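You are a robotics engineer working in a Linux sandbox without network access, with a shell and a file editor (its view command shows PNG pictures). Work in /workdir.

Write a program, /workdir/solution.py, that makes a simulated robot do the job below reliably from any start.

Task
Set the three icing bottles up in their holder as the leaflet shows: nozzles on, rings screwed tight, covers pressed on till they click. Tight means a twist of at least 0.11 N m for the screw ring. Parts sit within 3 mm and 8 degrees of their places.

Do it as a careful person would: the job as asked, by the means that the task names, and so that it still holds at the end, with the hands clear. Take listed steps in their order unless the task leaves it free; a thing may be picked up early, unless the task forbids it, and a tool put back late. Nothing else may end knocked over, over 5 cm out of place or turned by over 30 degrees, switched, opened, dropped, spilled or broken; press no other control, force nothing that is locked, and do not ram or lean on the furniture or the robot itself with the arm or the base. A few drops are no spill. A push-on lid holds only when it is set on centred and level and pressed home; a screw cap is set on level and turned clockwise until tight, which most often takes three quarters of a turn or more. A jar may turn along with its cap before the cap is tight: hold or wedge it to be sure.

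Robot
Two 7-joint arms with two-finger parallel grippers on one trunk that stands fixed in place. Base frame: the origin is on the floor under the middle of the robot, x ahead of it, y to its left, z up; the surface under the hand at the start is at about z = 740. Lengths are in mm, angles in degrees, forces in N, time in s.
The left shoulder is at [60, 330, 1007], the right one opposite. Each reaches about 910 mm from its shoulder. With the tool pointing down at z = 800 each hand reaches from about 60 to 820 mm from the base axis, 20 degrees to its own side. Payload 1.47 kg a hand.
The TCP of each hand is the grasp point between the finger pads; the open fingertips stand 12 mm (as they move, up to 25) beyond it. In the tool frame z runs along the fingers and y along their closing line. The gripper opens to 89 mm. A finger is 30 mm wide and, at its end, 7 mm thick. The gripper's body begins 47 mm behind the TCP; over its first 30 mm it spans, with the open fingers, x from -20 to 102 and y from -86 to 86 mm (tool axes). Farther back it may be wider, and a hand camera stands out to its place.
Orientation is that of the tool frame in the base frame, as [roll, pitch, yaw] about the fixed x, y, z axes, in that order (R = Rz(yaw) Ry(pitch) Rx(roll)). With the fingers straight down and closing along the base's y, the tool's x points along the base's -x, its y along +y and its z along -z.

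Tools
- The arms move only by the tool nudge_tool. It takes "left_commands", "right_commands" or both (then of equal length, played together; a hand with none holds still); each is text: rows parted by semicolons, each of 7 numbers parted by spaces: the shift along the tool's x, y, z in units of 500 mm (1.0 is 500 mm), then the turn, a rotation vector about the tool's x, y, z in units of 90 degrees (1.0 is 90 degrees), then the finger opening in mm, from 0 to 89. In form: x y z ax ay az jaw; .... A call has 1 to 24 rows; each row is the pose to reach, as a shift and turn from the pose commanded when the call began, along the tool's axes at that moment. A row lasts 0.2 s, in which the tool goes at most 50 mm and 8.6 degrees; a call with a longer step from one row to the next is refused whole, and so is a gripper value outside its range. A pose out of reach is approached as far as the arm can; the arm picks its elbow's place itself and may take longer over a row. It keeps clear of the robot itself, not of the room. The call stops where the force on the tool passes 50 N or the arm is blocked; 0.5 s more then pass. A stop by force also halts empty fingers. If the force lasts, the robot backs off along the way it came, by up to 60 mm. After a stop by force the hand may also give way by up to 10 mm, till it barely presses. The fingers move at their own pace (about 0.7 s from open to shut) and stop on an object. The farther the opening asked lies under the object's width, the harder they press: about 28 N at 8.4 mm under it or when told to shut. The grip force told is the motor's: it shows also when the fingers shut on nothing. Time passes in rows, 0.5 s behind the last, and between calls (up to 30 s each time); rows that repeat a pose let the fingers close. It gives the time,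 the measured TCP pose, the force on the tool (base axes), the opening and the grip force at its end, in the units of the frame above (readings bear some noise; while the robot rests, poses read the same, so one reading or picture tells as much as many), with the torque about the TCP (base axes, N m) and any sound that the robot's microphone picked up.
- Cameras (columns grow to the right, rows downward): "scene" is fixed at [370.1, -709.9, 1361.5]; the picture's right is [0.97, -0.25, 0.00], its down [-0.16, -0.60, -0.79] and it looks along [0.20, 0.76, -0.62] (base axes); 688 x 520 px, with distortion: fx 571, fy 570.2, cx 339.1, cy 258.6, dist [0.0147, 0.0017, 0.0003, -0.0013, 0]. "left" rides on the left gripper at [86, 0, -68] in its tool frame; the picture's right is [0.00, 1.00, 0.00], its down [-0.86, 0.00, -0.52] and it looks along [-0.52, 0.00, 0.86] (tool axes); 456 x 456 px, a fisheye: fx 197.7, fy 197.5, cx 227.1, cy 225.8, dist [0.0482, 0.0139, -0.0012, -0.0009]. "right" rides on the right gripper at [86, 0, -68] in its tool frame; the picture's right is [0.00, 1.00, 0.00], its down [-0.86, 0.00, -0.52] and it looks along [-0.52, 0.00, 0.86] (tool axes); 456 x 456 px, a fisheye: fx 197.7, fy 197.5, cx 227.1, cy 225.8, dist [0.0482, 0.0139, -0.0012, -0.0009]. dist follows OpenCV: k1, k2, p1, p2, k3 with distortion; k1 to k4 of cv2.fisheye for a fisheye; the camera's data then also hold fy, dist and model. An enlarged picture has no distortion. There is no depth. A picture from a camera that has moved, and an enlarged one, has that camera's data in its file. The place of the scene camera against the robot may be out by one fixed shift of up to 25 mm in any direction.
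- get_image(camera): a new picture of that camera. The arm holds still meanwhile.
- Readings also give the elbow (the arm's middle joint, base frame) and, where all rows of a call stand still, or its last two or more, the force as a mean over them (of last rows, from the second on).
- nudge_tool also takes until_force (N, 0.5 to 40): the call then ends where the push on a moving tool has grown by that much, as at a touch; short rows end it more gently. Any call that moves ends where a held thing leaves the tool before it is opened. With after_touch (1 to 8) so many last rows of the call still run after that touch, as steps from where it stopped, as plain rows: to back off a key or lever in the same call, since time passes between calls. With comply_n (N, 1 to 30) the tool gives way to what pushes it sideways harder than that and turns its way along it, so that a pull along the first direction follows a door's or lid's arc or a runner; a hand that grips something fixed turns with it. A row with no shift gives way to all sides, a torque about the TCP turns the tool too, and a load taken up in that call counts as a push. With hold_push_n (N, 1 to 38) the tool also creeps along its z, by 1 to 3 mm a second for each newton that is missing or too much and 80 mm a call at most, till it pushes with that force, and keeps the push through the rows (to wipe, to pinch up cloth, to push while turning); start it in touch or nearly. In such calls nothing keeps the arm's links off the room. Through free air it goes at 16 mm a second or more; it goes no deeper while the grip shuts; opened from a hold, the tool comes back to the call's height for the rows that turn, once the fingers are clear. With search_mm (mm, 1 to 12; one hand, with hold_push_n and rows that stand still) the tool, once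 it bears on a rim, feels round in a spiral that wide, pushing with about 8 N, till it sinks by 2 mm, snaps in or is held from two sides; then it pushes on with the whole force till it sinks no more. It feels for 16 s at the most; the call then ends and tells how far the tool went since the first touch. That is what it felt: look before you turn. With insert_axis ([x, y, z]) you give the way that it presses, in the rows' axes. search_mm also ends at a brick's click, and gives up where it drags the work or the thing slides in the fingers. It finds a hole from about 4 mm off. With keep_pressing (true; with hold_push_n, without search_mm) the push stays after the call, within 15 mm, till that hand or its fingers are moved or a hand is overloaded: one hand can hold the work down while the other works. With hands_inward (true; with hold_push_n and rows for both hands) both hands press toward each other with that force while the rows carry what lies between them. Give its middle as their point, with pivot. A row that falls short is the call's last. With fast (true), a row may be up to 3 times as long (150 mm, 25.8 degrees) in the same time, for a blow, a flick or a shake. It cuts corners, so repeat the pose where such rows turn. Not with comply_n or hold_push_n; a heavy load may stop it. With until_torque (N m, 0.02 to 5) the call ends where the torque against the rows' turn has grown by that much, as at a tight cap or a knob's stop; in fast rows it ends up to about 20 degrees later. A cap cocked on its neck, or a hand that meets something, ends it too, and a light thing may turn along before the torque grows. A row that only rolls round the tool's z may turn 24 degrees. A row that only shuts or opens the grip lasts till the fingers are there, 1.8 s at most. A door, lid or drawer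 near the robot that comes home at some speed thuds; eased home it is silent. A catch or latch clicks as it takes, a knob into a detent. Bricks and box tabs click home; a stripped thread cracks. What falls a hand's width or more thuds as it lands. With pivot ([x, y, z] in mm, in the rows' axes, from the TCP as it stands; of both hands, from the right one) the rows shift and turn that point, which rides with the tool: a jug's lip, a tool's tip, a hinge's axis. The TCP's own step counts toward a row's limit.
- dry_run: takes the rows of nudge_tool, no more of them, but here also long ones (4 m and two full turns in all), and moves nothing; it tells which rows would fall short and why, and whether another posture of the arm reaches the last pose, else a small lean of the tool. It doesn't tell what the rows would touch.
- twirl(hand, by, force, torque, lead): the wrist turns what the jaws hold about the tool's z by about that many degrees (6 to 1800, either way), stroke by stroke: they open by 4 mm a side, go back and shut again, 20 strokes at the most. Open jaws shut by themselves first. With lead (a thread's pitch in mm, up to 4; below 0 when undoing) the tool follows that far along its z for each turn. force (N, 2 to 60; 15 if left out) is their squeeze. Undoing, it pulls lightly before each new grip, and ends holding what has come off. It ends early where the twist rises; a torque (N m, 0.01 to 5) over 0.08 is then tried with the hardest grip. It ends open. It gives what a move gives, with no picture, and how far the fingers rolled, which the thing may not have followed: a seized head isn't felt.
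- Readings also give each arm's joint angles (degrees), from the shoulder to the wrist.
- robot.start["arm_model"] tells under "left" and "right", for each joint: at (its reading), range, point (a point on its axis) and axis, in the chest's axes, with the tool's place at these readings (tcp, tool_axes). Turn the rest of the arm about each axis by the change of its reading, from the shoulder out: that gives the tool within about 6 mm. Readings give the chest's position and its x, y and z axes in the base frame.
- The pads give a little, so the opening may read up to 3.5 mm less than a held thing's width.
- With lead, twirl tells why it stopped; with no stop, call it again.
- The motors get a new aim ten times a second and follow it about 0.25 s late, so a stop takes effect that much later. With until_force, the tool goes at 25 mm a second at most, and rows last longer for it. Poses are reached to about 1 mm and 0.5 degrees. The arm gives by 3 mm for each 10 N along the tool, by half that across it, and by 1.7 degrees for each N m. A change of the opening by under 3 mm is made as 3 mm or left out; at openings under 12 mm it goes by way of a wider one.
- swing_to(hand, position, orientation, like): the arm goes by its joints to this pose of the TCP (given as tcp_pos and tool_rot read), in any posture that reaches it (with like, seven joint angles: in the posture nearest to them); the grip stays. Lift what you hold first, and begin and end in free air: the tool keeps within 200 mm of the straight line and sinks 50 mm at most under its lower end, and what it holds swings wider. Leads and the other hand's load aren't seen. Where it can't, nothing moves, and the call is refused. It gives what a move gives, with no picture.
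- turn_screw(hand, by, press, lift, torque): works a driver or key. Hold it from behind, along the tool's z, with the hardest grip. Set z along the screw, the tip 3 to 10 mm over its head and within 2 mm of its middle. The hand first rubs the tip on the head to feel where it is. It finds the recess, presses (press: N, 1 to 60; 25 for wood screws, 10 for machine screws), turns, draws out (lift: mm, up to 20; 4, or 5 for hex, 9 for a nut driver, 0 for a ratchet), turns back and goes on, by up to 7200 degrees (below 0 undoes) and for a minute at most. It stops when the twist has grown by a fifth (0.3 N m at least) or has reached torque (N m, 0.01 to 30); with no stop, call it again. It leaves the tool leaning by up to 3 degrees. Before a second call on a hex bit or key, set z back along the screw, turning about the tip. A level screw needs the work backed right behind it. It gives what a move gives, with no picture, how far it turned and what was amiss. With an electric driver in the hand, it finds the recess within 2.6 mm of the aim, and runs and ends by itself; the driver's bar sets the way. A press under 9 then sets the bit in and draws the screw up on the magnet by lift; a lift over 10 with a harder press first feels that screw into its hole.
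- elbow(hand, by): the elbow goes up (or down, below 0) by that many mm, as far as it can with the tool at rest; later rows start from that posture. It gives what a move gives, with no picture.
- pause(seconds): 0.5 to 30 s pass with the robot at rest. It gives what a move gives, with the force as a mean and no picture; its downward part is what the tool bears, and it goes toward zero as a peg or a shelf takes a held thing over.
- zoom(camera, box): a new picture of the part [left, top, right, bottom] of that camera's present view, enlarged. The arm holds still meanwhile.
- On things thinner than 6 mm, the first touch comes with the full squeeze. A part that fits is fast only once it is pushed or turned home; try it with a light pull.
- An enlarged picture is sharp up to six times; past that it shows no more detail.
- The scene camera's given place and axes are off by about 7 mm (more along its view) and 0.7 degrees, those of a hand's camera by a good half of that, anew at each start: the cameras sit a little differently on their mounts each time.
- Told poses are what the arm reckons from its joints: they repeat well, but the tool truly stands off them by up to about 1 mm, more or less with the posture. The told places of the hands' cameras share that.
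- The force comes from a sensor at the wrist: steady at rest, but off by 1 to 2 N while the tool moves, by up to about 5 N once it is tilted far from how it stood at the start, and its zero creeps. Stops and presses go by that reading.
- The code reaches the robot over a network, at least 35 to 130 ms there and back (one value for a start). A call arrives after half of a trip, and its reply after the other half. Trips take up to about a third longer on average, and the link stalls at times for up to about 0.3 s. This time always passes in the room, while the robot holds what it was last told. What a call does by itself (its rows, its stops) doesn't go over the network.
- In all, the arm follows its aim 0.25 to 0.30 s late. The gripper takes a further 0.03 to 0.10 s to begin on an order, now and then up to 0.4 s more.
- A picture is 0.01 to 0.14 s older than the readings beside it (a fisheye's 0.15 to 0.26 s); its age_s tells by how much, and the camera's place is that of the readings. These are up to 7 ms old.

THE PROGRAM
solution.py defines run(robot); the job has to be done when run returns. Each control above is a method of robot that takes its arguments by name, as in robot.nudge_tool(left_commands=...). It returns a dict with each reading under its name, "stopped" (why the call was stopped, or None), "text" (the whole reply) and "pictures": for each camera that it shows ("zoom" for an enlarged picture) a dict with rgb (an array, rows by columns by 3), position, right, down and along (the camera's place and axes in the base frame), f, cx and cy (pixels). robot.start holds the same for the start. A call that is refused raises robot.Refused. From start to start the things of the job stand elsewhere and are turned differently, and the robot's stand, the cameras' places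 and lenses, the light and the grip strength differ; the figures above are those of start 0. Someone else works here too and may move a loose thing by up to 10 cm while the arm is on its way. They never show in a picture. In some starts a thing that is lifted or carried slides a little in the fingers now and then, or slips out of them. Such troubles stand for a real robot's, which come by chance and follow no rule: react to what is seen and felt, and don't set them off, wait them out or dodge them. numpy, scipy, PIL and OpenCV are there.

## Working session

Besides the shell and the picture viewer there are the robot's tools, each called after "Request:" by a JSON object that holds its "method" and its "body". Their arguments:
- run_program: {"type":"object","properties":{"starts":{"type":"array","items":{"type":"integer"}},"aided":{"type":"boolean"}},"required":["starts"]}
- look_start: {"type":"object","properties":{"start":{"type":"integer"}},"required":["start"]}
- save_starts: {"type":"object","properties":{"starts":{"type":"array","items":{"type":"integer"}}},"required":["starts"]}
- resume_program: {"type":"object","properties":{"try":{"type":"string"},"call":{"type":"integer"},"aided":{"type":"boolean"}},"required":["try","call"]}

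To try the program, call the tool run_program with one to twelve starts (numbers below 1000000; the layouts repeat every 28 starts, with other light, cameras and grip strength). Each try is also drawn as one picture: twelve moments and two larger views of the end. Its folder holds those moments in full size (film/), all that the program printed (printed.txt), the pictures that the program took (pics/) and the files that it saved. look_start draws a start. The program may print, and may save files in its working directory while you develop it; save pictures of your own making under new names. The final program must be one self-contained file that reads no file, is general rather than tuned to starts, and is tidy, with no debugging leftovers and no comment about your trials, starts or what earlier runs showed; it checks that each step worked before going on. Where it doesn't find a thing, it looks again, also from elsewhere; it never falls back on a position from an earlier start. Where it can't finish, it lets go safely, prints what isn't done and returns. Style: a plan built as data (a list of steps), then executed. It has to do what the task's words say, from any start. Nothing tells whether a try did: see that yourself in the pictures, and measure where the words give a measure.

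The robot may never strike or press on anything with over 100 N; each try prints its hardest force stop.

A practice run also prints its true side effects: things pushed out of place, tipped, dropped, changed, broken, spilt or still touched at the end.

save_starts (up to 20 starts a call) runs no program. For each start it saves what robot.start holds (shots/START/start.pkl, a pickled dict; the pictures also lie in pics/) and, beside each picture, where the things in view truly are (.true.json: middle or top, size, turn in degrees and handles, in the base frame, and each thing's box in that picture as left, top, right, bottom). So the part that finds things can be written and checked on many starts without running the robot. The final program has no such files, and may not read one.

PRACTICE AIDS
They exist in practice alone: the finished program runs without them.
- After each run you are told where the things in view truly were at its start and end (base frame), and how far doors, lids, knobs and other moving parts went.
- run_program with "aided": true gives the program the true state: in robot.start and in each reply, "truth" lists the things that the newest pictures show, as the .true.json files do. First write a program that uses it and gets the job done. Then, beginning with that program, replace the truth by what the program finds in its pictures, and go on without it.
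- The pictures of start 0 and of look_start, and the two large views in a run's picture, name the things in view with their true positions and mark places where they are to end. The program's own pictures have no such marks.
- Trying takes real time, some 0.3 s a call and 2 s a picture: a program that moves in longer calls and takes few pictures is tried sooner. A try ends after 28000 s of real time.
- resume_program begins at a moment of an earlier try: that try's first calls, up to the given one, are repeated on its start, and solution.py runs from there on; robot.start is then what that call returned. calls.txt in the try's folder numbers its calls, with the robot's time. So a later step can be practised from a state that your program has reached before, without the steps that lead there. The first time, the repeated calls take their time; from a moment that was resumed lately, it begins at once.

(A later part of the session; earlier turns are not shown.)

```bash
cd /workdir && cat dev/wrap.py dev/build.py dev/vt.py dev/sub.py
```

```text
# ======== dev only ========
import pickle as _pk, time as _tm, traceback as _tb
RESUME = __RESUME__
STOP_AT = __STOP__
_log = open("log.txt", "w", buffering=1)
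_G = dict(n=0, t=0.0, depth=0, looks=0, job=None, truth=None, cmd={})
def _L(*a): print("  " * _G["depth"] + " ".join(str(x) for x in a), file=_log)
def _r(v, n=1): return np.round(np.asarray(v, float), n).tolist()
_ORDER = [("holder", "wooden"), ("bottle", "red"), ("round", "red"), ("bottle", "blue"), ("star", "blue"), ("bottle", "green"), ("grass", "green"),
          ("ring", "red"), ("cover", "red"), ("ring", "blue"), ("cover", "blue"), ("ring", "green"), ("cover", "green")]
def _true_near(part):
    key = {"holder": "holder", "bottle": "icing bottle", "ring": "screw ring", "cover": "nozzle cover"}.get(part.kind, part.kind + " nozzle")
    th = [t for t in (_G["truth"] or []) if key in t["name"]]
    if not th or part.pose is None: return ""
    t = min(th, key=lambda t: length(np.array(t["centre"]) - part.middle))
    return f"err={_r(part.middle - t['centre'])} ttilt={t.get('tilt')}"
class _Robot:
    def __init__(s, robot): s._r = robot; s.start = robot.start; s.Refused = robot.Refused
    def __getattr__(s, name):
        def f(**k):
            try: r = getattr(s._r, name)(**k)
            except s.Refused as e:
                _L("REFUSED", name, e, k); raise
            _G["n"] += 1; _G["t"] = r.get("time", _G["t"])
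            if "truth" in r: _G["truth"] = r["truth"]
            h = k.get("hand") or ("left" if "left_commands" in k else "right" if "right_commands" in k else None)
            if h:
                rows = k.get(h + "_commands", "")
                last = [float(v) for v in rows.split(";")[-1].split()] if rows else None
                opt = {a: b for a, b in k.items() if not a.endswith("commands") and a not in ("hand", "position", "orientation", "like", "insert_axis")}
                _L(f"#{_G['n']} {_G['t']:.1f} {name[:5]} {h[0]}", f"n={rows.count(';') + 1} d={_r(np.array(last[:3]) * 500)} a={_r(np.array(last[3:6]) * 90)} j={last[6]:.0f}" if rows else f"to={_r(k['position'])} like={[round(v) for v in k['like']]}", opt or "",
                   "p=", r[h + "_tcp_pos"], r[h + "_tool_rot"], "F=", r[h + "_ft_force"], "T=", r[h + "_wrist_torque"], "w=", r[h + "_grip_width"], r[h + "_finger_force"], "q=", [round(v) for v in r[h + "_joint angles"]],
                   ("STOP " + r["stopped"][:90]) if r.get("stopped") else "", ("HEARD " + str(r["heard"])) if r.get("heard") else "")
                if "search_mm" in k: _L("TEXT", r["text"][:400].replace("\n", " | "), {a: b for a, b in r.items() if not a.startswith(("left_", "right_", "chest", "text", "truth", "pictures"))})
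            return r
        return f
def _state(job):
    rig = job.rig
    return dict(parts=[(p.pose, p.mounted, p.fastened, p.missed_at, p.sunk, p.lost_at) for p in job.planner.things], bounds=job.planner.bounds, corr=rig.corrections, jaws=rig.jaws,
                held=job.planner.things.index(job.held) if job.held else None, grip=job.grip, hand=job.hand, flags=(job.surveys, job.surveyed, job.inspected),
                state={k: v for k, v in rig.state.items() if k != "pictures"}, start=_G["start"], n=_G["n"], unloaded=rig.unloaded)
def _restore(job, d):
    for p, v in zip(job.planner.things, d["parts"]): p.pose, p.mounted, p.fastened, p.missed_at, p.sunk, p.lost_at = (*v, None)[:6]
    job.planner.bounds = d["bounds"]; job.rig.jaws = d["jaws"]; job.rig.state.update(d["state"]); job.rig.unloaded = d["unloaded"]
    for h in HANDS: job.rig.corrections[h][:] = d["corr"][h]
    job.held = None if d["held"] is None else job.planner.things[d["held"]]; job.grip = d["grip"]; job.hand = d["hand"]
    job.surveys, job.surveyed, job.inspected = d["flags"]
class _Stop(BaseException): pass
def _trace(cls, name, after=None, save=False, quiet=False):
    old = getattr(cls, name)
    def f(self, *a, **k):
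        if save and _G["depth"] == 0:
            _pk.dump(_state(self), open(f"state{_G['n']:04d}.pkl", "wb"))
            if STOP_AT and STOP_AT in f"{name} {a[0] if a else ''}": raise _Stop
        label = f"{name}({', '.join(str(x) for x in a if isinstance(x, (Part, int, float)) and (name != 'refind' or isinstance(x, Part)))})"
        if not quiet: _L(("== " if _G["depth"] == 0 else "") + label, f"[call {_G['n']}, t={_G['t']:.0f}]" if _G["depth"] == 0 else "")
        before = a[0].pose if a and isinstance(a[0], Part) else self.held.pose if getattr(self, "held", None) else None
        _G["depth"] += 1
        try: out = old(self, *a, **k)
        except Trouble as e:
            _L("TROUBLE in", label, e, _G.get("like") if quiet else ""); raise
        finally: _G["depth"] -= 1
        if after: _L("->", label, after(self, a, out, before))
        return out
    setattr(cls, name, f)
_support = support
def support(*a, **k):
    v = _support(*a, **k); _G["like"] = round(float(v), 2); return v
_refit = refit
def refit(*a):
    v = _refit(*a); _G["like"] = round(float(v[0]), 2); return v
_look = Rig.look
def _look2(self, hand, point, radius):
    v = _look(self, hand, point, radius); _G["looks"] += 1; _G["view"] = v
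    pic = dict(self.reply["pictures"]["zoom"]); pic["rgb"] = cv2.imencode(".png", pic["rgb"])[1]
    _pk.dump(dict(pic=pic, hand=hand, aim=point, pose=self.pose(hand), w=self.read(hand, "grip_width"), job=_state(_G["job"]), truth=_G["truth"]), open(f"view{_G['n']:04d}.pkl", "wb"))
    _L(f"#{_G['n']} look {hand[0]} r={radius:.0f} px={v.pixel:.2f} age={pic.get('age_s')}")
    return v
Rig.look = _look2
for _n in ("mount", "screw", "press", "inspect", "take_stock", "withdraw"): _trace(Job, _n, save=True)
_trace(Job, "survey", save=True, after=lambda s, a, o, b: "".join(f"\n      {p} {None if p.pose is None else (_r(p.middle), round(tilt_of(p.pose)))} m={p.mounted} {_true_near(p)}" for p in s.planner.things))
_trace(Job, "take", after=lambda s, a, o, b: f"{_true_near(a[0])} tilt={tilt_of(a[0].pose):.1f} corr={_r(s.rig.corrections[s.hand][:3, 3])}")
_trace(Planner, "low_way", quiet=True, after=lambda s, a, o, b: o and [round(p[2, 3]) for p in o[::3]])
_trace(Planner, "arm_clear", quiet=True, after=lambda s, a, o, b: o)
for _n in ("let_go", "insert", "lay_down", "feel_in", "release", "park", "carry"): _trace(Job, _n)
_trace(Job, "reach", after=lambda s, a, o, b: f"high by {o:.1f}")
_trace(Job, "lower", after=lambda s, a, o, b: f"gap {o:.1f}", quiet=True)
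_trace(Job, "click_home", after=lambda s, a, o, b: a[0].fastened, quiet=True)
_trace(Job, "refind", quiet=True, after=lambda s, a, o, b: f"like={_G['like']} moved={_r(a[0].pose[:3, 3] - b[:3, 3])} {_true_near(a[0])}")
_trace(Job, "sits", quiet=True, after=lambda s, a, o, b: f"{o} like={_G['like']} off={o and _r(a[0].pose[:3, 3] - s.seat(a[0])[:3, 3])} {_true_near(a[0])}")
_trace(Job, "refit_held", quiet=True, after=lambda s, a, o, b: f"sup={support(s.held.shape, s.held.pose, [a[0]]):.2f} moved={_r(s.held.pose[:3, 3] - b[:3, 3])} tool={_r((s.held.middle - place(b, s.held.shape.middle)) @ s.tool[:3, :3])} turn={_r(rotvec_between(b, s.held.pose) @ s.tool[:3, :3])} {_true_near(s.held)}")
_trace(Rig, "twist", quiet=True, after=lambda s, a, o, b: f"{o:.3f}")
_trace(Planner, "route", quiet=True, after=lambda s, a, o, b: f"{o[0].hand} cost={o[0].cost:.0f} lean={180 - tilt_of(o[0].pose):.0f} direct={o[1] is a[1]}")
_trace(Planner, "sweep", quiet=True, after=lambda s, a, o, b: f"{o[0].hand} cost={o[0].cost:.0f} lean={180 - tilt_of(o[0].pose):.0f} angle={o[1]}")
_init = Job.__init__
def _init2(self, robot):
    _G["job"] = self
    if RESUME:
        d = _pk.load(open(RESUME, "rb")); now = robot.start; robot.start = _G["start"] = d["start"]; _G["n"] = d["n"]
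        _init(self, robot); _restore(self, d); self.rig.state.update({k: v for k, v in now.items() if k != "pictures"})
    else:
        st = dict(robot.start); st["pictures"] = {h: {**st["pictures"][h], "rgb": [0] * len(st["pictures"][h]["rgb"])} for h in HANDS}; _G["start"] = st
        _init(self, robot)
Job.__init__ = _init2
_run = run
def run(robot):
    t = _tm.time()
    try: _run(_Robot(robot))
    except _Stop: _L("stopped as asked")
    except Exception: _L(_tb.format_exc()); raise
    finally: _L(f"END calls={_G['n']} sim={_G['t']:.0f} real={_tm.time() - t:.0f}")
"""build.py [final] [resume=PATH] [stop=TEXT] [extra=FILE]"""
import sys,glob
a=dict((x.split('=',1)+[True])[:2] for x in sys.argv[1:])
s=''.join(open(f).read() for f in sorted(glob.glob('/workdir/src/[a-z]_*.py')))
if 'final' not in a:
    if 'extra' in a: s+='\n\n'+open(a['extra']).read()
    s+=open('/workdir/dev/wrap.py').read().replace('__RESUME__',repr(a.get('resume'))).replace('__STOP__',repr(a.get('stop')))
open('/workdir/solution.py','w').write(s); compile(s,'s','exec'); print(len(s.splitlines()),'lines')
"""offline helpers"""
import sys,pickle,json,glob,time,numpy as np,cv2,types
from PIL import Image
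S=types.ModuleType('S'); sys.modules['S']=S
exec(compile(''.join(open(f).read() for f in sorted(glob.glob('/workdir/src/[a-z]_*.py'))),'sol','exec'),S.__dict__)
from S import *
NAMES=[('holder','wooden'),('bottle','red'),('round','red'),('bottle','blue'),('star','blue'),('bottle','green'),('grass','green'),('ring','red'),('cover','red'),('ring','blue'),('cover','blue'),('ring','green'),('cover','green')]
TINT={'round':'silver','star':'gold','grass':'black'}
def true_parts(things):
    th=[t for t in things if any(k in t['name'] for k in ('bottle','nozzle','screw ring'))]; assert len(th)==13,len(th)
    out=[]
    for (k,c),t in zip(NAMES,th):
        p=Part(k,c,TINT.get(k,c)); ce=np.array(t['centre'])
        if k=='holder': p.pose=pose_of((ce[0],ce[1],740))@turn(z=t['yaw'])
        else:
            T=turn(z=t['yaw'])@turn(y=t['tilt']); p.pose=shifted(T,ce-place(T,p.shape.middle))
            if t['tilt']==0 and ce[2]<793: p.pose[2,3]=740
            if k=='cover' and t['tilt']>80: p.pose=resting_pose(p.shape,p.shape.rests[0],ce,t['yaw'])
        out.append(p)
    return out
def load(f):
    d=pickle.load(open(f,'rb')); corr={h:np.eye(4) for h in HANDS}
    V=[View(v['pic'],corr[v['hand']],v['aim'],v['pose'],v['w']) for v in d['views']]
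    return d,V,corr
def overlay(view,parts,sc=2,crop=None):
    im=cv2.resize((255*(view.rgb/255.)**.8).astype(np.uint8),None,fx=sc,fy=sc,interpolation=cv2.INTER_CUBIC)
    cs,_=cv2.findContours(cv2.resize((view.clear<.5).astype(np.uint8),None,fx=sc,fy=sc,interpolation=0),cv2.RETR_LIST,cv2.CHAIN_APPROX_NONE); cv2.drawContours(im,cs,-1,(0,255,255),1)
    for p in parts:
        L=outline(p.shape,p.pose,view,[o for o in parts if o is not p])
        for u in view.project(L.points): cv2.circle(im,tuple(int(round(((v+.5)*sc-.5)*16)) for v in u),16,(255,0,255),-1,cv2.LINE_AA,4)
    return im
def sheet(ims,cols,name='/tmp/m.png'):
    h=max(i.shape[0] for i in ims); w=max(i.shape[1] for i in ims); W=np.zeros((h*((len(ims)+cols-1)//cols),w*cols,3),np.uint8)
    for k,i in enumerate(ims): W[h*(k//cols):h*(k//cols)+i.shape[0],w*(k%cols):w*(k%cols)+i.shape[1]]=i
    Image.fromarray(W).save(name)
def cshow(corr): return ' '.join(f"{h[0]}:{np.round(c[:3,3],1)}{np.round(Rotation.from_matrix(c[:3,:3]).as_rotvec(degrees=True),2)}" for h,c in corr.items())
np.set_printoptions(suppress=True,linewidth=200)
def lview(run,n):
    """(view, job-like) for a logged look"""
    d=pickle.load(open(glob.glob(f'/workdir/runs/{run}/view{n:04d}.pkl')[0],'rb')); st=d['job']
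    pic=dict(d['pic']); pic['rgb']=cv2.imdecode(pic['rgb'],1)
    v=View(pic,st['corr'][d['hand']],d['aim'],d['pose'],d['w'])
    return v,ljob(st),d
def ljob(st):
    if isinstance(st,str): st=pickle.load(open(glob.glob('/workdir/runs/'+st)[0],'rb'))
    job=Job(types.SimpleNamespace(start=st['start']))
    for p,x in zip(job.planner.things,st['parts']): p.pose,p.mounted,p.fastened,p.missed_at,p.sunk,p.lost_at=(*x,TRAVEL.get(p.kind,0)*x[2],None)[:6] if len(x)==4 else (*x,None)[:6]
    job.planner.bounds=st['bounds']; job.rig.jaws=st['jaws']; job.rig.state.update(st['state'])
    for h in HANDS: job.rig.corrections[h][:]=st['corr'][h]
    job.held=None if st['held'] is None else job.planner.things[st['held']]; job.grip=st['grip']; job.hand=st['hand']
    job.surveys,job.surveyed,job.inspected=st['flags']
    return job
def sub(path,a,b):
    path='/workdir/src/'+path if not path.startswith(('/','dev')) else path
    s=open(path).read(); assert s.count(a)==1,(path,s.count(a),a); open(path,'w').write(s.replace(a,b))
```

```bash
cd /workdir && cat dev/s2.py dev/s3.py dev/r1.py dev/p2.py dev/rep.py dev/sv.py dev/lg.sh; ls /tmp/*.py; head -30 dev/p1.py
```

```text
"""helpers: replay a logged survey"""
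import sys,re; sys.path.insert(0,'/workdir/dev')
from vt import *
def surveys(run):
    L=open(f'/workdir/runs/{run}/log.txt').read().splitlines(); out=[]
    for l in L:
        if re.match(r'\s*(== )?survey\(',l): out.append([])
        m=re.match(r'\s*#(\d+) look . r=175',l)
        if m: out[-1].append(int(m.group(1)))
    return [o for o in out if len(o)==16]
def survey_views(run,ns):
    v,job,d=lview(run,ns[-1]); V=[]; truth={}
    for n in ns:
        d=pickle.load(open(f'/workdir/runs/{run}/view{n:04d}.pkl','rb')); pic=dict(d['pic']); pic['rgb']=cv2.imdecode(pic['rgb'],1)
        V.append(View(pic,job.rig.corrections[d['hand']],d['aim'],d['pose'],d['w']))
        for t in d['truth'] or []: truth[(t['name'],tuple(t['centre']))]=t
    return job,V,list(truth.values())
def terr(truth,part,pose=None):
    key={"holder":"holder","bottle":"icing bottle","ring":"screw ring","cover":"nozzle cover"}.get(part.kind,part.kind+" nozzle")
    m=place(part.pose if pose is None else pose,part.shape.middle)
    return min([length(m-t['centre']) for t in truth if key in t['name']]+[999])
"""s3.py i n RUNGLOB: replays all logged surveys with the present code"""
import sys; sys.path.insert(0,'/workdir/dev')
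from s2 import *
runs=sorted(r.split('/')[-1] for r in glob.glob('/workdir/runs/'+sys.argv[3]))[int(sys.argv[1])::int(sys.argv[2])]
sc={}
_sits=Job.sits; _refit=S.refit
def refit2(*a):
    v=_refit(*a); sc['last']=v[0]; return v
S.refit=refit2
def sits(self,part,views):
    o=_sits(self,part,views); sc[str(part)]=(o,sc['last']); return o
Job.sits=sits
for run in runs:
    for k,ns in enumerate(surveys(run)):
        job,V,truth=survey_views(run,ns); sc.clear(); t=time.time()
        try:
            job.understand(V)
        except Trouble as e: print(run,k,'TROUBLE',e); continue
        out=[]
        for p in job.planner.things:
            if p.pose is None: out.append(f'{p}:NONE'); continue
            if p.mounted:
                if str(p) in sc and (sc[str(p)][1]<.42 or terr(truth,p)>3): out.append(f'{p}^{sc[str(p)][1]:.2f}/{terr(truth,p):.0f}')
                continue
            l=likeness(p,V,job.planner.standing(p)); e=terr(truth,p)
            if l<.38 or e>3: out.append(f'{p}:{l:.2f}/{e:.0f}')
        out+=[f'{n} not seated {v[1]:.2f}' for n,v in sc.items() if n!='last' and not v[0]]
        print(run,k,f'{time.time()-t:.0f}s',*out,flush=True)
"""r1.py RUNGLOB: replays refind / sits on logged close views, prints the scores"""
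import sys; sys.path.insert(0,'/workdir/dev')
from vt import *
import re,os
rec=[]
_refit=S.refit
def refit2(*a):
    v=_refit(*a); rec.append(v[0]); return v
S.refit=refit2
for d in sorted(glob.glob('/workdir/runs/'+sys.argv[1])):
    run=os.path.basename(d); L=open(d+'/log.txt').read().splitlines(); n=None; out={}; insurvey=False
    for l in L:
        if l.startswith('== '): insurvey='survey' in l or 'inspect' in l
        if m:=re.match(r'\s*#(\d+) look \w r=(\d+)',l): n,r=int(m[1]),int(m[2]); cache=None
        if (m:=re.search(r'-> (refind|sits)\((.*?)\) (\w* ?)like=(\S+)',l)) and r!=175:
            if cache is None: cache=lview(run,n)
            v,job,dd=cache; part=next(p for p in job.planner.things if str(p)==m[2])
            try:
                if m[1]=='refind': job.refind(part,v,14,0.0)
                else: job.sits(part,[v])
            except Trouble as e: print('  trouble',n,e)
            key=(m[1] if r!=150 else 'glance',part.kind if part.kind not in TINTS else 'nozzle')
            out.setdefault(key,[]).append((round(float(rec[-1]),2),n,float(m[4])))
    print(run,' | '.join(f"{k[0]} {k[1]} {min(v)}" for k,v in sorted(out.items())),flush=True)
sys_path=__import__('sys').path.insert(0,'/workdir/dev')
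from vt import *
exec(open('/tmp/p1.py').read().split('def sim')[0].split('from vt import *')[1])
def sim(s,P):
    st=pickle.load(open(f'shots/{s}/start.pkl','rb')); pl=Planner({h:Arm(h,st) for h in HANDS},P); pl.note_bounds(); o=[]; t=time.time()
    for kinds in (('bottle',),('round','star','grass'),('ring',),('cover',)):
        for p in P:
            if p.kind not in kinds: continue
            goal=pose_of(place(P[0].pose,Holder.holes[p.colour]+(0,0,SEAT[p.kind])))
            for leg in range(3):
                try: tk,to=pl.route(p,goal)
                except Trouble as e: o.append(f'FAIL {p}'); break
                g=np.linalg.inv(p.pose)@tk.pose; put=pl.putting(tk.hand,p,g,to)
                w=pl.low_way(tk,replace(put,pose=shifted(put.pose,(HOVERS[p.kind]-SEATS[p.kind] if to is goal else 20)*UP)),p)
                hs=None if w is None else [place(x@np.linalg.inv(g),p.shape.rims[0])[:,2].min()-740 for x in w]
                o.append(f"{p.kind[0]}{tk.hand[0].upper()}{lean(tk.pose)}"+f":{tk.cost:.0f}"+('' if to is goal else '*')+('(swing)' if w is None else f"({len(w)};{hs[0]:.0f},{max(hs):.0f})")); p.pose=to
                if to is goal: break
            p.pose=goal
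            if p.kind=='ring': p.pose=shifted(goal,(0,0,-7.5))
    print(s,' '.join(o),f'{time.time()-t:.0f}s',flush=True)
for s in map(int,sys.argv[1:]):
    try: P=layout(s)
    except AssertionError: print(s,'skip'); continue
    sim(s,P)
"""rep.py RUN: margins of each try"""
import sys,glob,re
for d in sorted(glob.glob(f'/workdir/runs/{sys.argv[1]}*'),key=lambda s:int(s.split('start')[-1])):
    L=open(d+'/log.txt').read().splitlines(); print('#####',d.split('/')[-1],L[-1])
    step=''; gaps=[]; tw=[]; likes=[]; ev=[]; last=''; Fmax=0; costs=[]
    for l in L:
        if l.startswith('== '):
            step=l[3:].split(' [')[0]
            if step.startswith('screw'): tw.append([])
            if step.startswith('press'): ev.append('PRESS '+l)
        m=re.match(r'\s*#(\d+)',l)
        if m: last=m[1]
        if m:=re.search(r'F= \[(.*?)\]',l):
            f=[float(v) for v in m[1].split(',')]; Fmax=max(Fmax,(f[0]**2+f[1]**2)**.5)
        if m:=re.search(r'lower\(.*gap (\S+)',l): gaps.append(m[1])
        if m:=re.search(r'twist\(\) (\S+)',l): tw[-1].append(m[1][1:4] if m[1][0]=='0' else '-')
        if m:=re.search(r'sweep\(.*lean=(\S+) angle=(\S+)',l): tw[-1].append(f'<{m[1]}/{m[2]}>')
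        if m:=re.search(r'route\(.*cost=(\S+) lean=(\S+) direct=(\S)',l): costs.append(m[1]+('' if m[3]=='T' else '*'))
        if (m:=re.search(r'(refind|sits)\((.*?)\) (\w* ?)like=(\S+)',l)) and float(m[4])<0.38: likes.append(f'#{last} {m[1]} {m[2]} {m[3]}{m[4]}')
        if (m:=re.search(r'refit_held.*sup=(\S+).*tool=\[(.*?)\] turn=\[(.*?)\]',l)):
            t=[float(v) for v in m[2].split(',')]; r=[float(v) for v in m[3].split(',')]
            if float(m[1])<0.36 or max(map(abs,t))>2.5 or max(map(abs,r))>3: ev.append(f'#{last} {step} '+l.strip()[3:])
        if 'TROUBLE' in l and not (ev and ev[-1].startswith(f'#{last} T')): ev.append(f'#{last} TROUBLE {step}: '+l.split('TROUBLE in')[1])
        if 'feel_in' in l or 'REFUSED' in l: ev.append(f'#{last} {step} '+l.strip()[:150])
        if 'STOP' in l and 'as much as was asked' not in l: ev.append(f'#{last} {step} '+l[l.index('STOP'):])
        if 'HEARD' in l and 'snap' not in l: ev.append(f'#{last} {step} '+l[l.index('HEARD'):])
        if (m:=re.search(r'high by (\S+)',l)) and abs(float(m[1]))>1.5: ev.append(f'#{last} {step} high by {m[1]}')
        if re.search(r'low_way.* None|arm_clear.*False',l): ev.append(f'#{last} {step} '+l.strip())
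    print(' gaps',' '.join(gaps),'| costs',' '.join(costs),'| Fside',round(Fmax)); print(' twist',' || '.join(' '.join(t) for t in tw))
    if likes: print(' weak',likes)
    for e in ev: print('  ',e[:210])
"""sv.py cols scale run:n run:n ... -> /tmp/m.png with the believed outlines (suffix r = raw)"""
import sys; sys.path.insert(0,'/workdir/dev')
from vt import *
ims=[]
for a in sys.argv[3:]:
    if ':' in a: run,a=a.split(':'); run=run+'/../'+run if False else run
    v,job,d=lview(run,int(a.rstrip('r'))); im=overlay(v,[] if a.endswith('r') else job.planner.standing(),float(sys.argv[2]))
    cv2.putText(im,run[-7:]+':'+a,(5,20),0,.6,(255,255,0),2); ims.append(im)
sheet(ims,int(sys.argv[1]))
#!/bin/bash
# lg.sh RUN from to : log lines between call numbers
awk -v a=$2 -v b=$3 '{ if (match($0,/^ *#[0-9]+/)) { n=substr($0,RSTART,RLENGTH); gsub(/[ #]/,"",n); n+=0 } if (n>=a && n<=b) print }' /workdir/runs/$1/log.txt | grep -v "TEXT time" | sed -E 's/ q= \[[^]]*\]//; s/; the commanded.*//; s/stopped in row/row/; s/the force on the tool changed by as much as was asked/touch/; s/, /,/g' | cut -c1-${4:-230}
/tmp/c1.py
/tmp/c2.py
/tmp/c3.py
/tmp/c4.py
/tmp/c5.py
/tmp/c6.py
/tmp/c7.py
/tmp/c8.py
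/tmp/p1.py
/tmp/p2.py
/tmp/t.py
/tmp/t1.py
/tmp/t2.py
/tmp/t3.py
/tmp/t4.py
sys_path=__import__('sys').path.insert(0,'/workdir/dev')
from vt import *
def layout(s):
    th={}
    L=[json.load(open(f))['things'] for f in glob.glob(f'/workdir/shots/{s}/pics/*.true.json')]
    L=[[t for t in l if any(k in t['name'] for k in ('bottle','nozzle','screw ring'))] for l in L]
    return true_parts(max(L,key=len))
SEAT={'bottle':0,'ring':85,'cover':97,'round':92,'star':92,'grass':92}
def lean(p): return int(round(np.degrees(np.arctan2(p[2,0],-p[2,2]))))
def sim(s,P):
    st=pickle.load(open(f'shots/{s}/start.pkl','rb')); pl=Planner({h:Arm(h,st) for h in HANDS},P); pl.note_bounds(); o=[]; t=time.time()
    for kinds in (('bottle',),('round','star','grass'),('ring',),('cover',)):
        for p in P:
            if p.kind not in kinds: continue
            goal=pose_of(place(P[0].pose,Holder.holes[p.colour]+(0,0,SEAT[p.kind])))
            for leg in range(3):
                try: tk,to=pl.carry(p,goal)
                except Trouble as e: o.append(f'FAIL {p}'); break
                put=pl.putting(tk.hand,p,np.linalg.inv(p.pose)@tk.pose,to)
                o.append(f"{p.kind[0]}{tk.hand[0].upper()}{lean(tk.pose)}"+(f">{lean(put.pose)}/{put.joints[5]:.0f}" if p.kind=='cover' else '')+f":{tk.cost:.0f}"+('' if to is goal else '*')); p.pose=to
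                if to is goal: break
            p.pose=goal
            if p.kind=='ring':
                try: stn,a=pl.sweep(p,HOLDS['ring']); o.append(f'[{stn.hand[0].upper()}{lean(stn.pose)},{a}]')
                except Trouble: o.append('FAILSWEEP')
                p.pose=shifted(goal,(0,0,-7.5))
    print(s,' '.join(o),f'{time.time()-t:.0f}s',flush=True)
if __name__=='__main__':
  for s in map(int,sys.argv[1:]):
    try: P=layout(s)
```

```bash
cd /workdir && ls -lat /tmp/*.py | head; for f in /tmp/c8.py /tmp/c7.py /tmp/c6.py; do echo "#### $f"; cat $f; done
```

```text
-rw-r--r-- 1 agent agent  629 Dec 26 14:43 /tmp/t.py
-rw-r--r-- 1 agent agent 1003 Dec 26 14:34 /tmp/t2.py
-rw-r--r-- 1 agent agent 1785 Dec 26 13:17 /tmp/p1.py
-rw-r--r-- 1 agent agent  430 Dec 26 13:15 /tmp/c8.py
-rw-r--r-- 1 agent agent 1014 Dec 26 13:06 /tmp/c4.py
-rw-r--r-- 1 agent agent 1406 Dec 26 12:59 /tmp/c7.py
-rw-r--r-- 1 agent agent 2058 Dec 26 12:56 /tmp/c6.py
-rw-r--r-- 1 agent agent 2078 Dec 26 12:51 /tmp/c5.py
-rw-r--r-- 1 agent agent  738 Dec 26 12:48 /tmp/c3.py
-rw-r--r-- 1 agent agent  591 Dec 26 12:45 /tmp/c1.py
#### /tmp/c8.py
import sys; sys.path.insert(0,'/workdir/dev')
from vt import *
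job=ljob('019_start13/state0393.pkl'); p=job.parts['cover','red']
for i in range(3):
    t=time.time(); seat=job.seat(p); st,goal=job.planner.route(p,seat)
    print(f'{time.time()-t:.0f}s',st.hand,round(st.cost),'lean',round(180-tilt_of(st.pose)),round(st.pose[2,0],2),goal is seat,round(tilt_of(goal)),goal[:3,3].round())
    if goal is seat: break
    p.pose=goal
#### /tmp/c7.py
import sys; sys.path.insert(0,'/workdir/dev')
from s2 import *
runs=sorted(r.split('/')[-1] for r in glob.glob('/workdir/runs/01[89]_start*'))
res={}
for run in runs:
    ss=surveys(run); first=ljob(f'{run}/state{ss[0][-1]:04d}.pkl')
    for ns in ss[1:]:
        job,V,truth=survey_views(run,ns); st=[(p.pose) for p in job.planner.things]; drift={h:c.copy() for h,c in job.rig.corrections.items()}
        for mode in ('drift','first','joint'):
            for p,pose in zip(job.planner.things,st): p.pose=pose
            for h in HANDS: job.rig.corrections[h][:]=(first.rig.corrections if mode=='first' else drift)[h]
            tops=[[p for p in s if p.mounted][-1] for s in job.stacks.values() if s[0].mounted]
            things=[job.holder]+tops+[p for p in job.parts.values() if p.pose is not None and not p.mounted]
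            if mode=='joint': fit(things,ON_TABLE,V,(3,2,1,.5),[p for p in job.planner.standing() if p not in things],camera_play=2)
            for p in things:
                o=job.planner.standing(p); fit([p],ON_TABLE,V,(3,2,1,.5),o)
                if terr(truth,p)<4: res.setdefault((p.kind,p.mounted),{}).setdefault(mode,[]).append((support(p.shape,p.pose,V,o) if p.mounted else likeness(p,V,o),terr(truth,p)))
for k,r in res.items(): print(k,' | '.join(f"{m} n={len(a)} min {np.min(a,0)[0]:.2f} mean {np.mean(a,0)[0]:.2f} err {np.mean(a,0)[1]:.1f}" for m,a in r.items()))
#### /tmp/c6.py
import pickle,numpy as np
rows=pickle.load(open('/tmp/rows0.pkl','rb'))+pickle.load(open('/tmp/rows1.pkl','rb'))
def old(r): return sum(w@f for a,w,f in r['sect'])/(30+sum(w.sum() for a,w,f in r['sect']))
def mk(n,agg,pool=False):
    def f(r):
        found,total=0,30
        for a,w,fo in r['sect']:
            k=((a+180)/360*n).astype(int)%n
            W=np.bincount(k,w,n); F=np.bincount(k,w*fo,n); ok=W>2
            if ok.sum()<1: continue
            found+=W.sum()*agg(F[ok]/W[ok]); total+=W.sum()
        return found/total
    return f
V={'old':old,'med6':mk(6,np.median),'med8':mk(8,np.median),'sqrt8':mk(8,lambda s:np.sqrt(s).mean()**2),'geo8':mk(8,lambda s:np.exp(np.log(s+.03).mean())-.03),'geo6':mk(6,lambda s:np.exp(np.log(s+.03).mean())-.03),'q30_8':mk(8,lambda s:np.quantile(s,.3)),'geo12':mk(12,lambda s:np.exp(np.log(s+.05).mean())-.05)}
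for kind in ('round','star','grass','ring','cover','bottle'):
    R=[r for r in rows if r['kind']==kind]
    print(kind,len(R))
    for name,f in V.items():
        best={}; 
        for r in R:
            s=f(r)*min(1,r['tint']/.5); g=best.setdefault((r['run'],r['k'],r['part']),[0,0,0])
            i=0 if r['err']<4 else 1 if r['dany']>25 else 2
            g[i]=max(g[i],s)
        a=np.array(list(best.values())); t=a[a[:,0]>0]
        print(f"   {name:6s} n={len(a)}/{len(t)} true min {t[:,0].min():.2f} p10 {np.percentile(t[:,0],10):.2f} med {np.median(t[:,0]):.2f} | phantom max {a[:,1].max():.2f} p90 {np.percentile(a[:,1],90):.2f} | on others max {a[:,2].max():.2f} p90 {np.percentile(a[:,2],90):.2f}")
print()
f=V['geo8']
for r in rows:
    s=f(r)*min(1,r['tint']/.5)
    if r['err']>=4 and r['dany']>25 and s>0.25: print('ph',r['run'],r['k'],r['part'],round(s,2),r['mid'].round(),round(r['tilt']))
best={}
for r in rows:
    s=f(r)*min(1,r['tint']/.5)
    if r['err']<4 and s>best.get((r['run'],r['k'],r['part']),(0,))[0]: best[r['run'],r['k'],r['part']]=(s,r)
for k,(s,r) in best.items():
    if s<.36: print('true',k,round(s,2),round(r['tint'],2),r['mid'].round(),round(r['tilt']))
```

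```bash
cd /workdir && for f in /tmp/t.py /tmp/t2.py /tmp/t1.py; do echo "#### $f"; cat $f; done; grep -n "survey\|^== " runs/020_start27/log.txt | tail -30
```

```text
#### /tmp/t.py
import sys; sys.path.insert(0,'/workdir/dev')
from vt import *
import os
rows=[]
for f in sorted(glob.glob('/workdir/runs/020_start27/view*.pkl')):
    d=pickle.load(open(f,'rb')); pic=d['pic']; rgb=cv2.imdecode(pic['rgb'],1); T=camera_pose(pic); ax=d['pose'][:3,:3]@np.array([-.52,0,.86])
    cs=[place(pose_of(axes=T[:3,:3]),[(u-pic['cx'])/pic['f'],(v-pic['cy'])/pic['f'],1]) for u in (0,455) for v in (0,455)]
    a=[angle_between(c,ax) for c in cs]; k=int(np.argmax(a)); u,v=[(0,0),(0,450),(450,0),(450,450)][k]
    rows.append((round(a[k]),int(rgb[v:v+6,u:u+6].mean()),os.path.basename(f)))
print(sorted(rows)[::-1][:60:4])
#### /tmp/t2.py
import sys; sys.path.insert(0,'/workdir/dev')
from h1 import *
for run,n in [('018_start6',432),('019_start12',548),('020_start27',416),('020_start24',427),('018_start5',369)]:
    v,job,d=lview(run,n); p=job.held; ring=job.stacks[p.colour][2]; t=np.array(tr(d,ring)['centre'])
    job.refit_held(v); eh=p.middle-tr(d,p)['centre']; stack=job.stack_with(ring); oth=[o for o in job.planner.standing() if o not in stack]
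    ray=unit(ring.middle-v.eye); ac=unit(np.cross(ray,UP)); up=np.cross(ac,ray); sol={}
    for a in range(-5,6):
      for dd in (-3,0,3):
       for u in (-1.5,1.5):
        w=replace(ring,shape=Pile(stack,ring),pose=shifted(ring.pose,a*ac+dd*ray+u*up)); fit([w],IN_SPACE,[v],(2,1,.5,.3,.3),oth)
        e=place(w.pose,ring.shape.middle)-t-eh; k=tuple(np.round([e@ac,e@ray,e@up]).astype(int).tolist()); s=support(w.shape,w.pose,[v],oth); sol.setdefault(k,[]).append(s)
    print(run,n,[(k,len(x),round(float(max(x)),2)) for k,x in sorted(sol.items(),key=lambda kv:-max(kv[1]))[:7]])
#### /tmp/t1.py
sys_path=__import__('sys').path.insert(0,'/workdir/dev')
from vt import *
for f in sorted(glob.glob('runs/014*/survey.pkl')):
    t=time.time(); d,V,corr=load(f); T=true_parts(d['start']['truth']); P=true_parts(d['start']['truth']); t1=time.time()
    fit(P,[ON_TABLE]*13,V,(6,5,4,3,2,1.5,1,.7,.5),corrections=list(corr.values())); t2=time.time()
    E=np.array([(p.middle-q.middle)[:2] for p,q in zip(P,T)])
    print(f[5:17],cshow(corr),'mean',E.mean(0).round(2),'sd',E.std(0).round(2),'max',abs(E).max().round(1),f'{t1-t:.1f} {t2-t1:.1f}s')
    print('   sup',np.round([support(p.shape,p.pose,V,[o for o in P if o is not p]) for p in P],2),'tint',np.round([tint_share(p,p.pose,V,[o for o in P if o is not p]) for p in P[1:]],2))
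    if '47' in f: sheet([overlay(V[i],P,1.7) for i in (2,4,10,12)],2)
625:== take_stock() [call 370, t=571]
642:  survey() 
672:  -> survey() 
686:== mount(red cover) [call 403, t=612]
728:== press(red cover) [call 425, t=663]
739:== take_stock() [call 429, t=672]
742:  survey() 
773:  -> survey() 
787:== press(red cover) [call 456, t=700]
798:== take_stock() [call 460, t=711]
801:  survey() 
832:  -> survey() 
846:== press(red cover) [call 487, t=739]
857:== take_stock() [call 491, t=750]
860:  survey() 
891:  -> survey() 
905:== press(red cover) [call 518, t=778]
916:== take_stock() [call 522, t=788]
919:  survey() 
950:  -> survey() 
964:== press(red cover) [call 549, t=817]
975:== take_stock() [call 553, t=828]
978:  survey() 
1009:  -> survey() 
1023:== mount(blue cover) [call 580, t=856]
1064:== mount(green cover) [call 602, t=892]
1104:== inspect() [call 623, t=940]
1105:  survey() 
1135:  -> survey() 
1149:== withdraw() [call 648, t=969]
```

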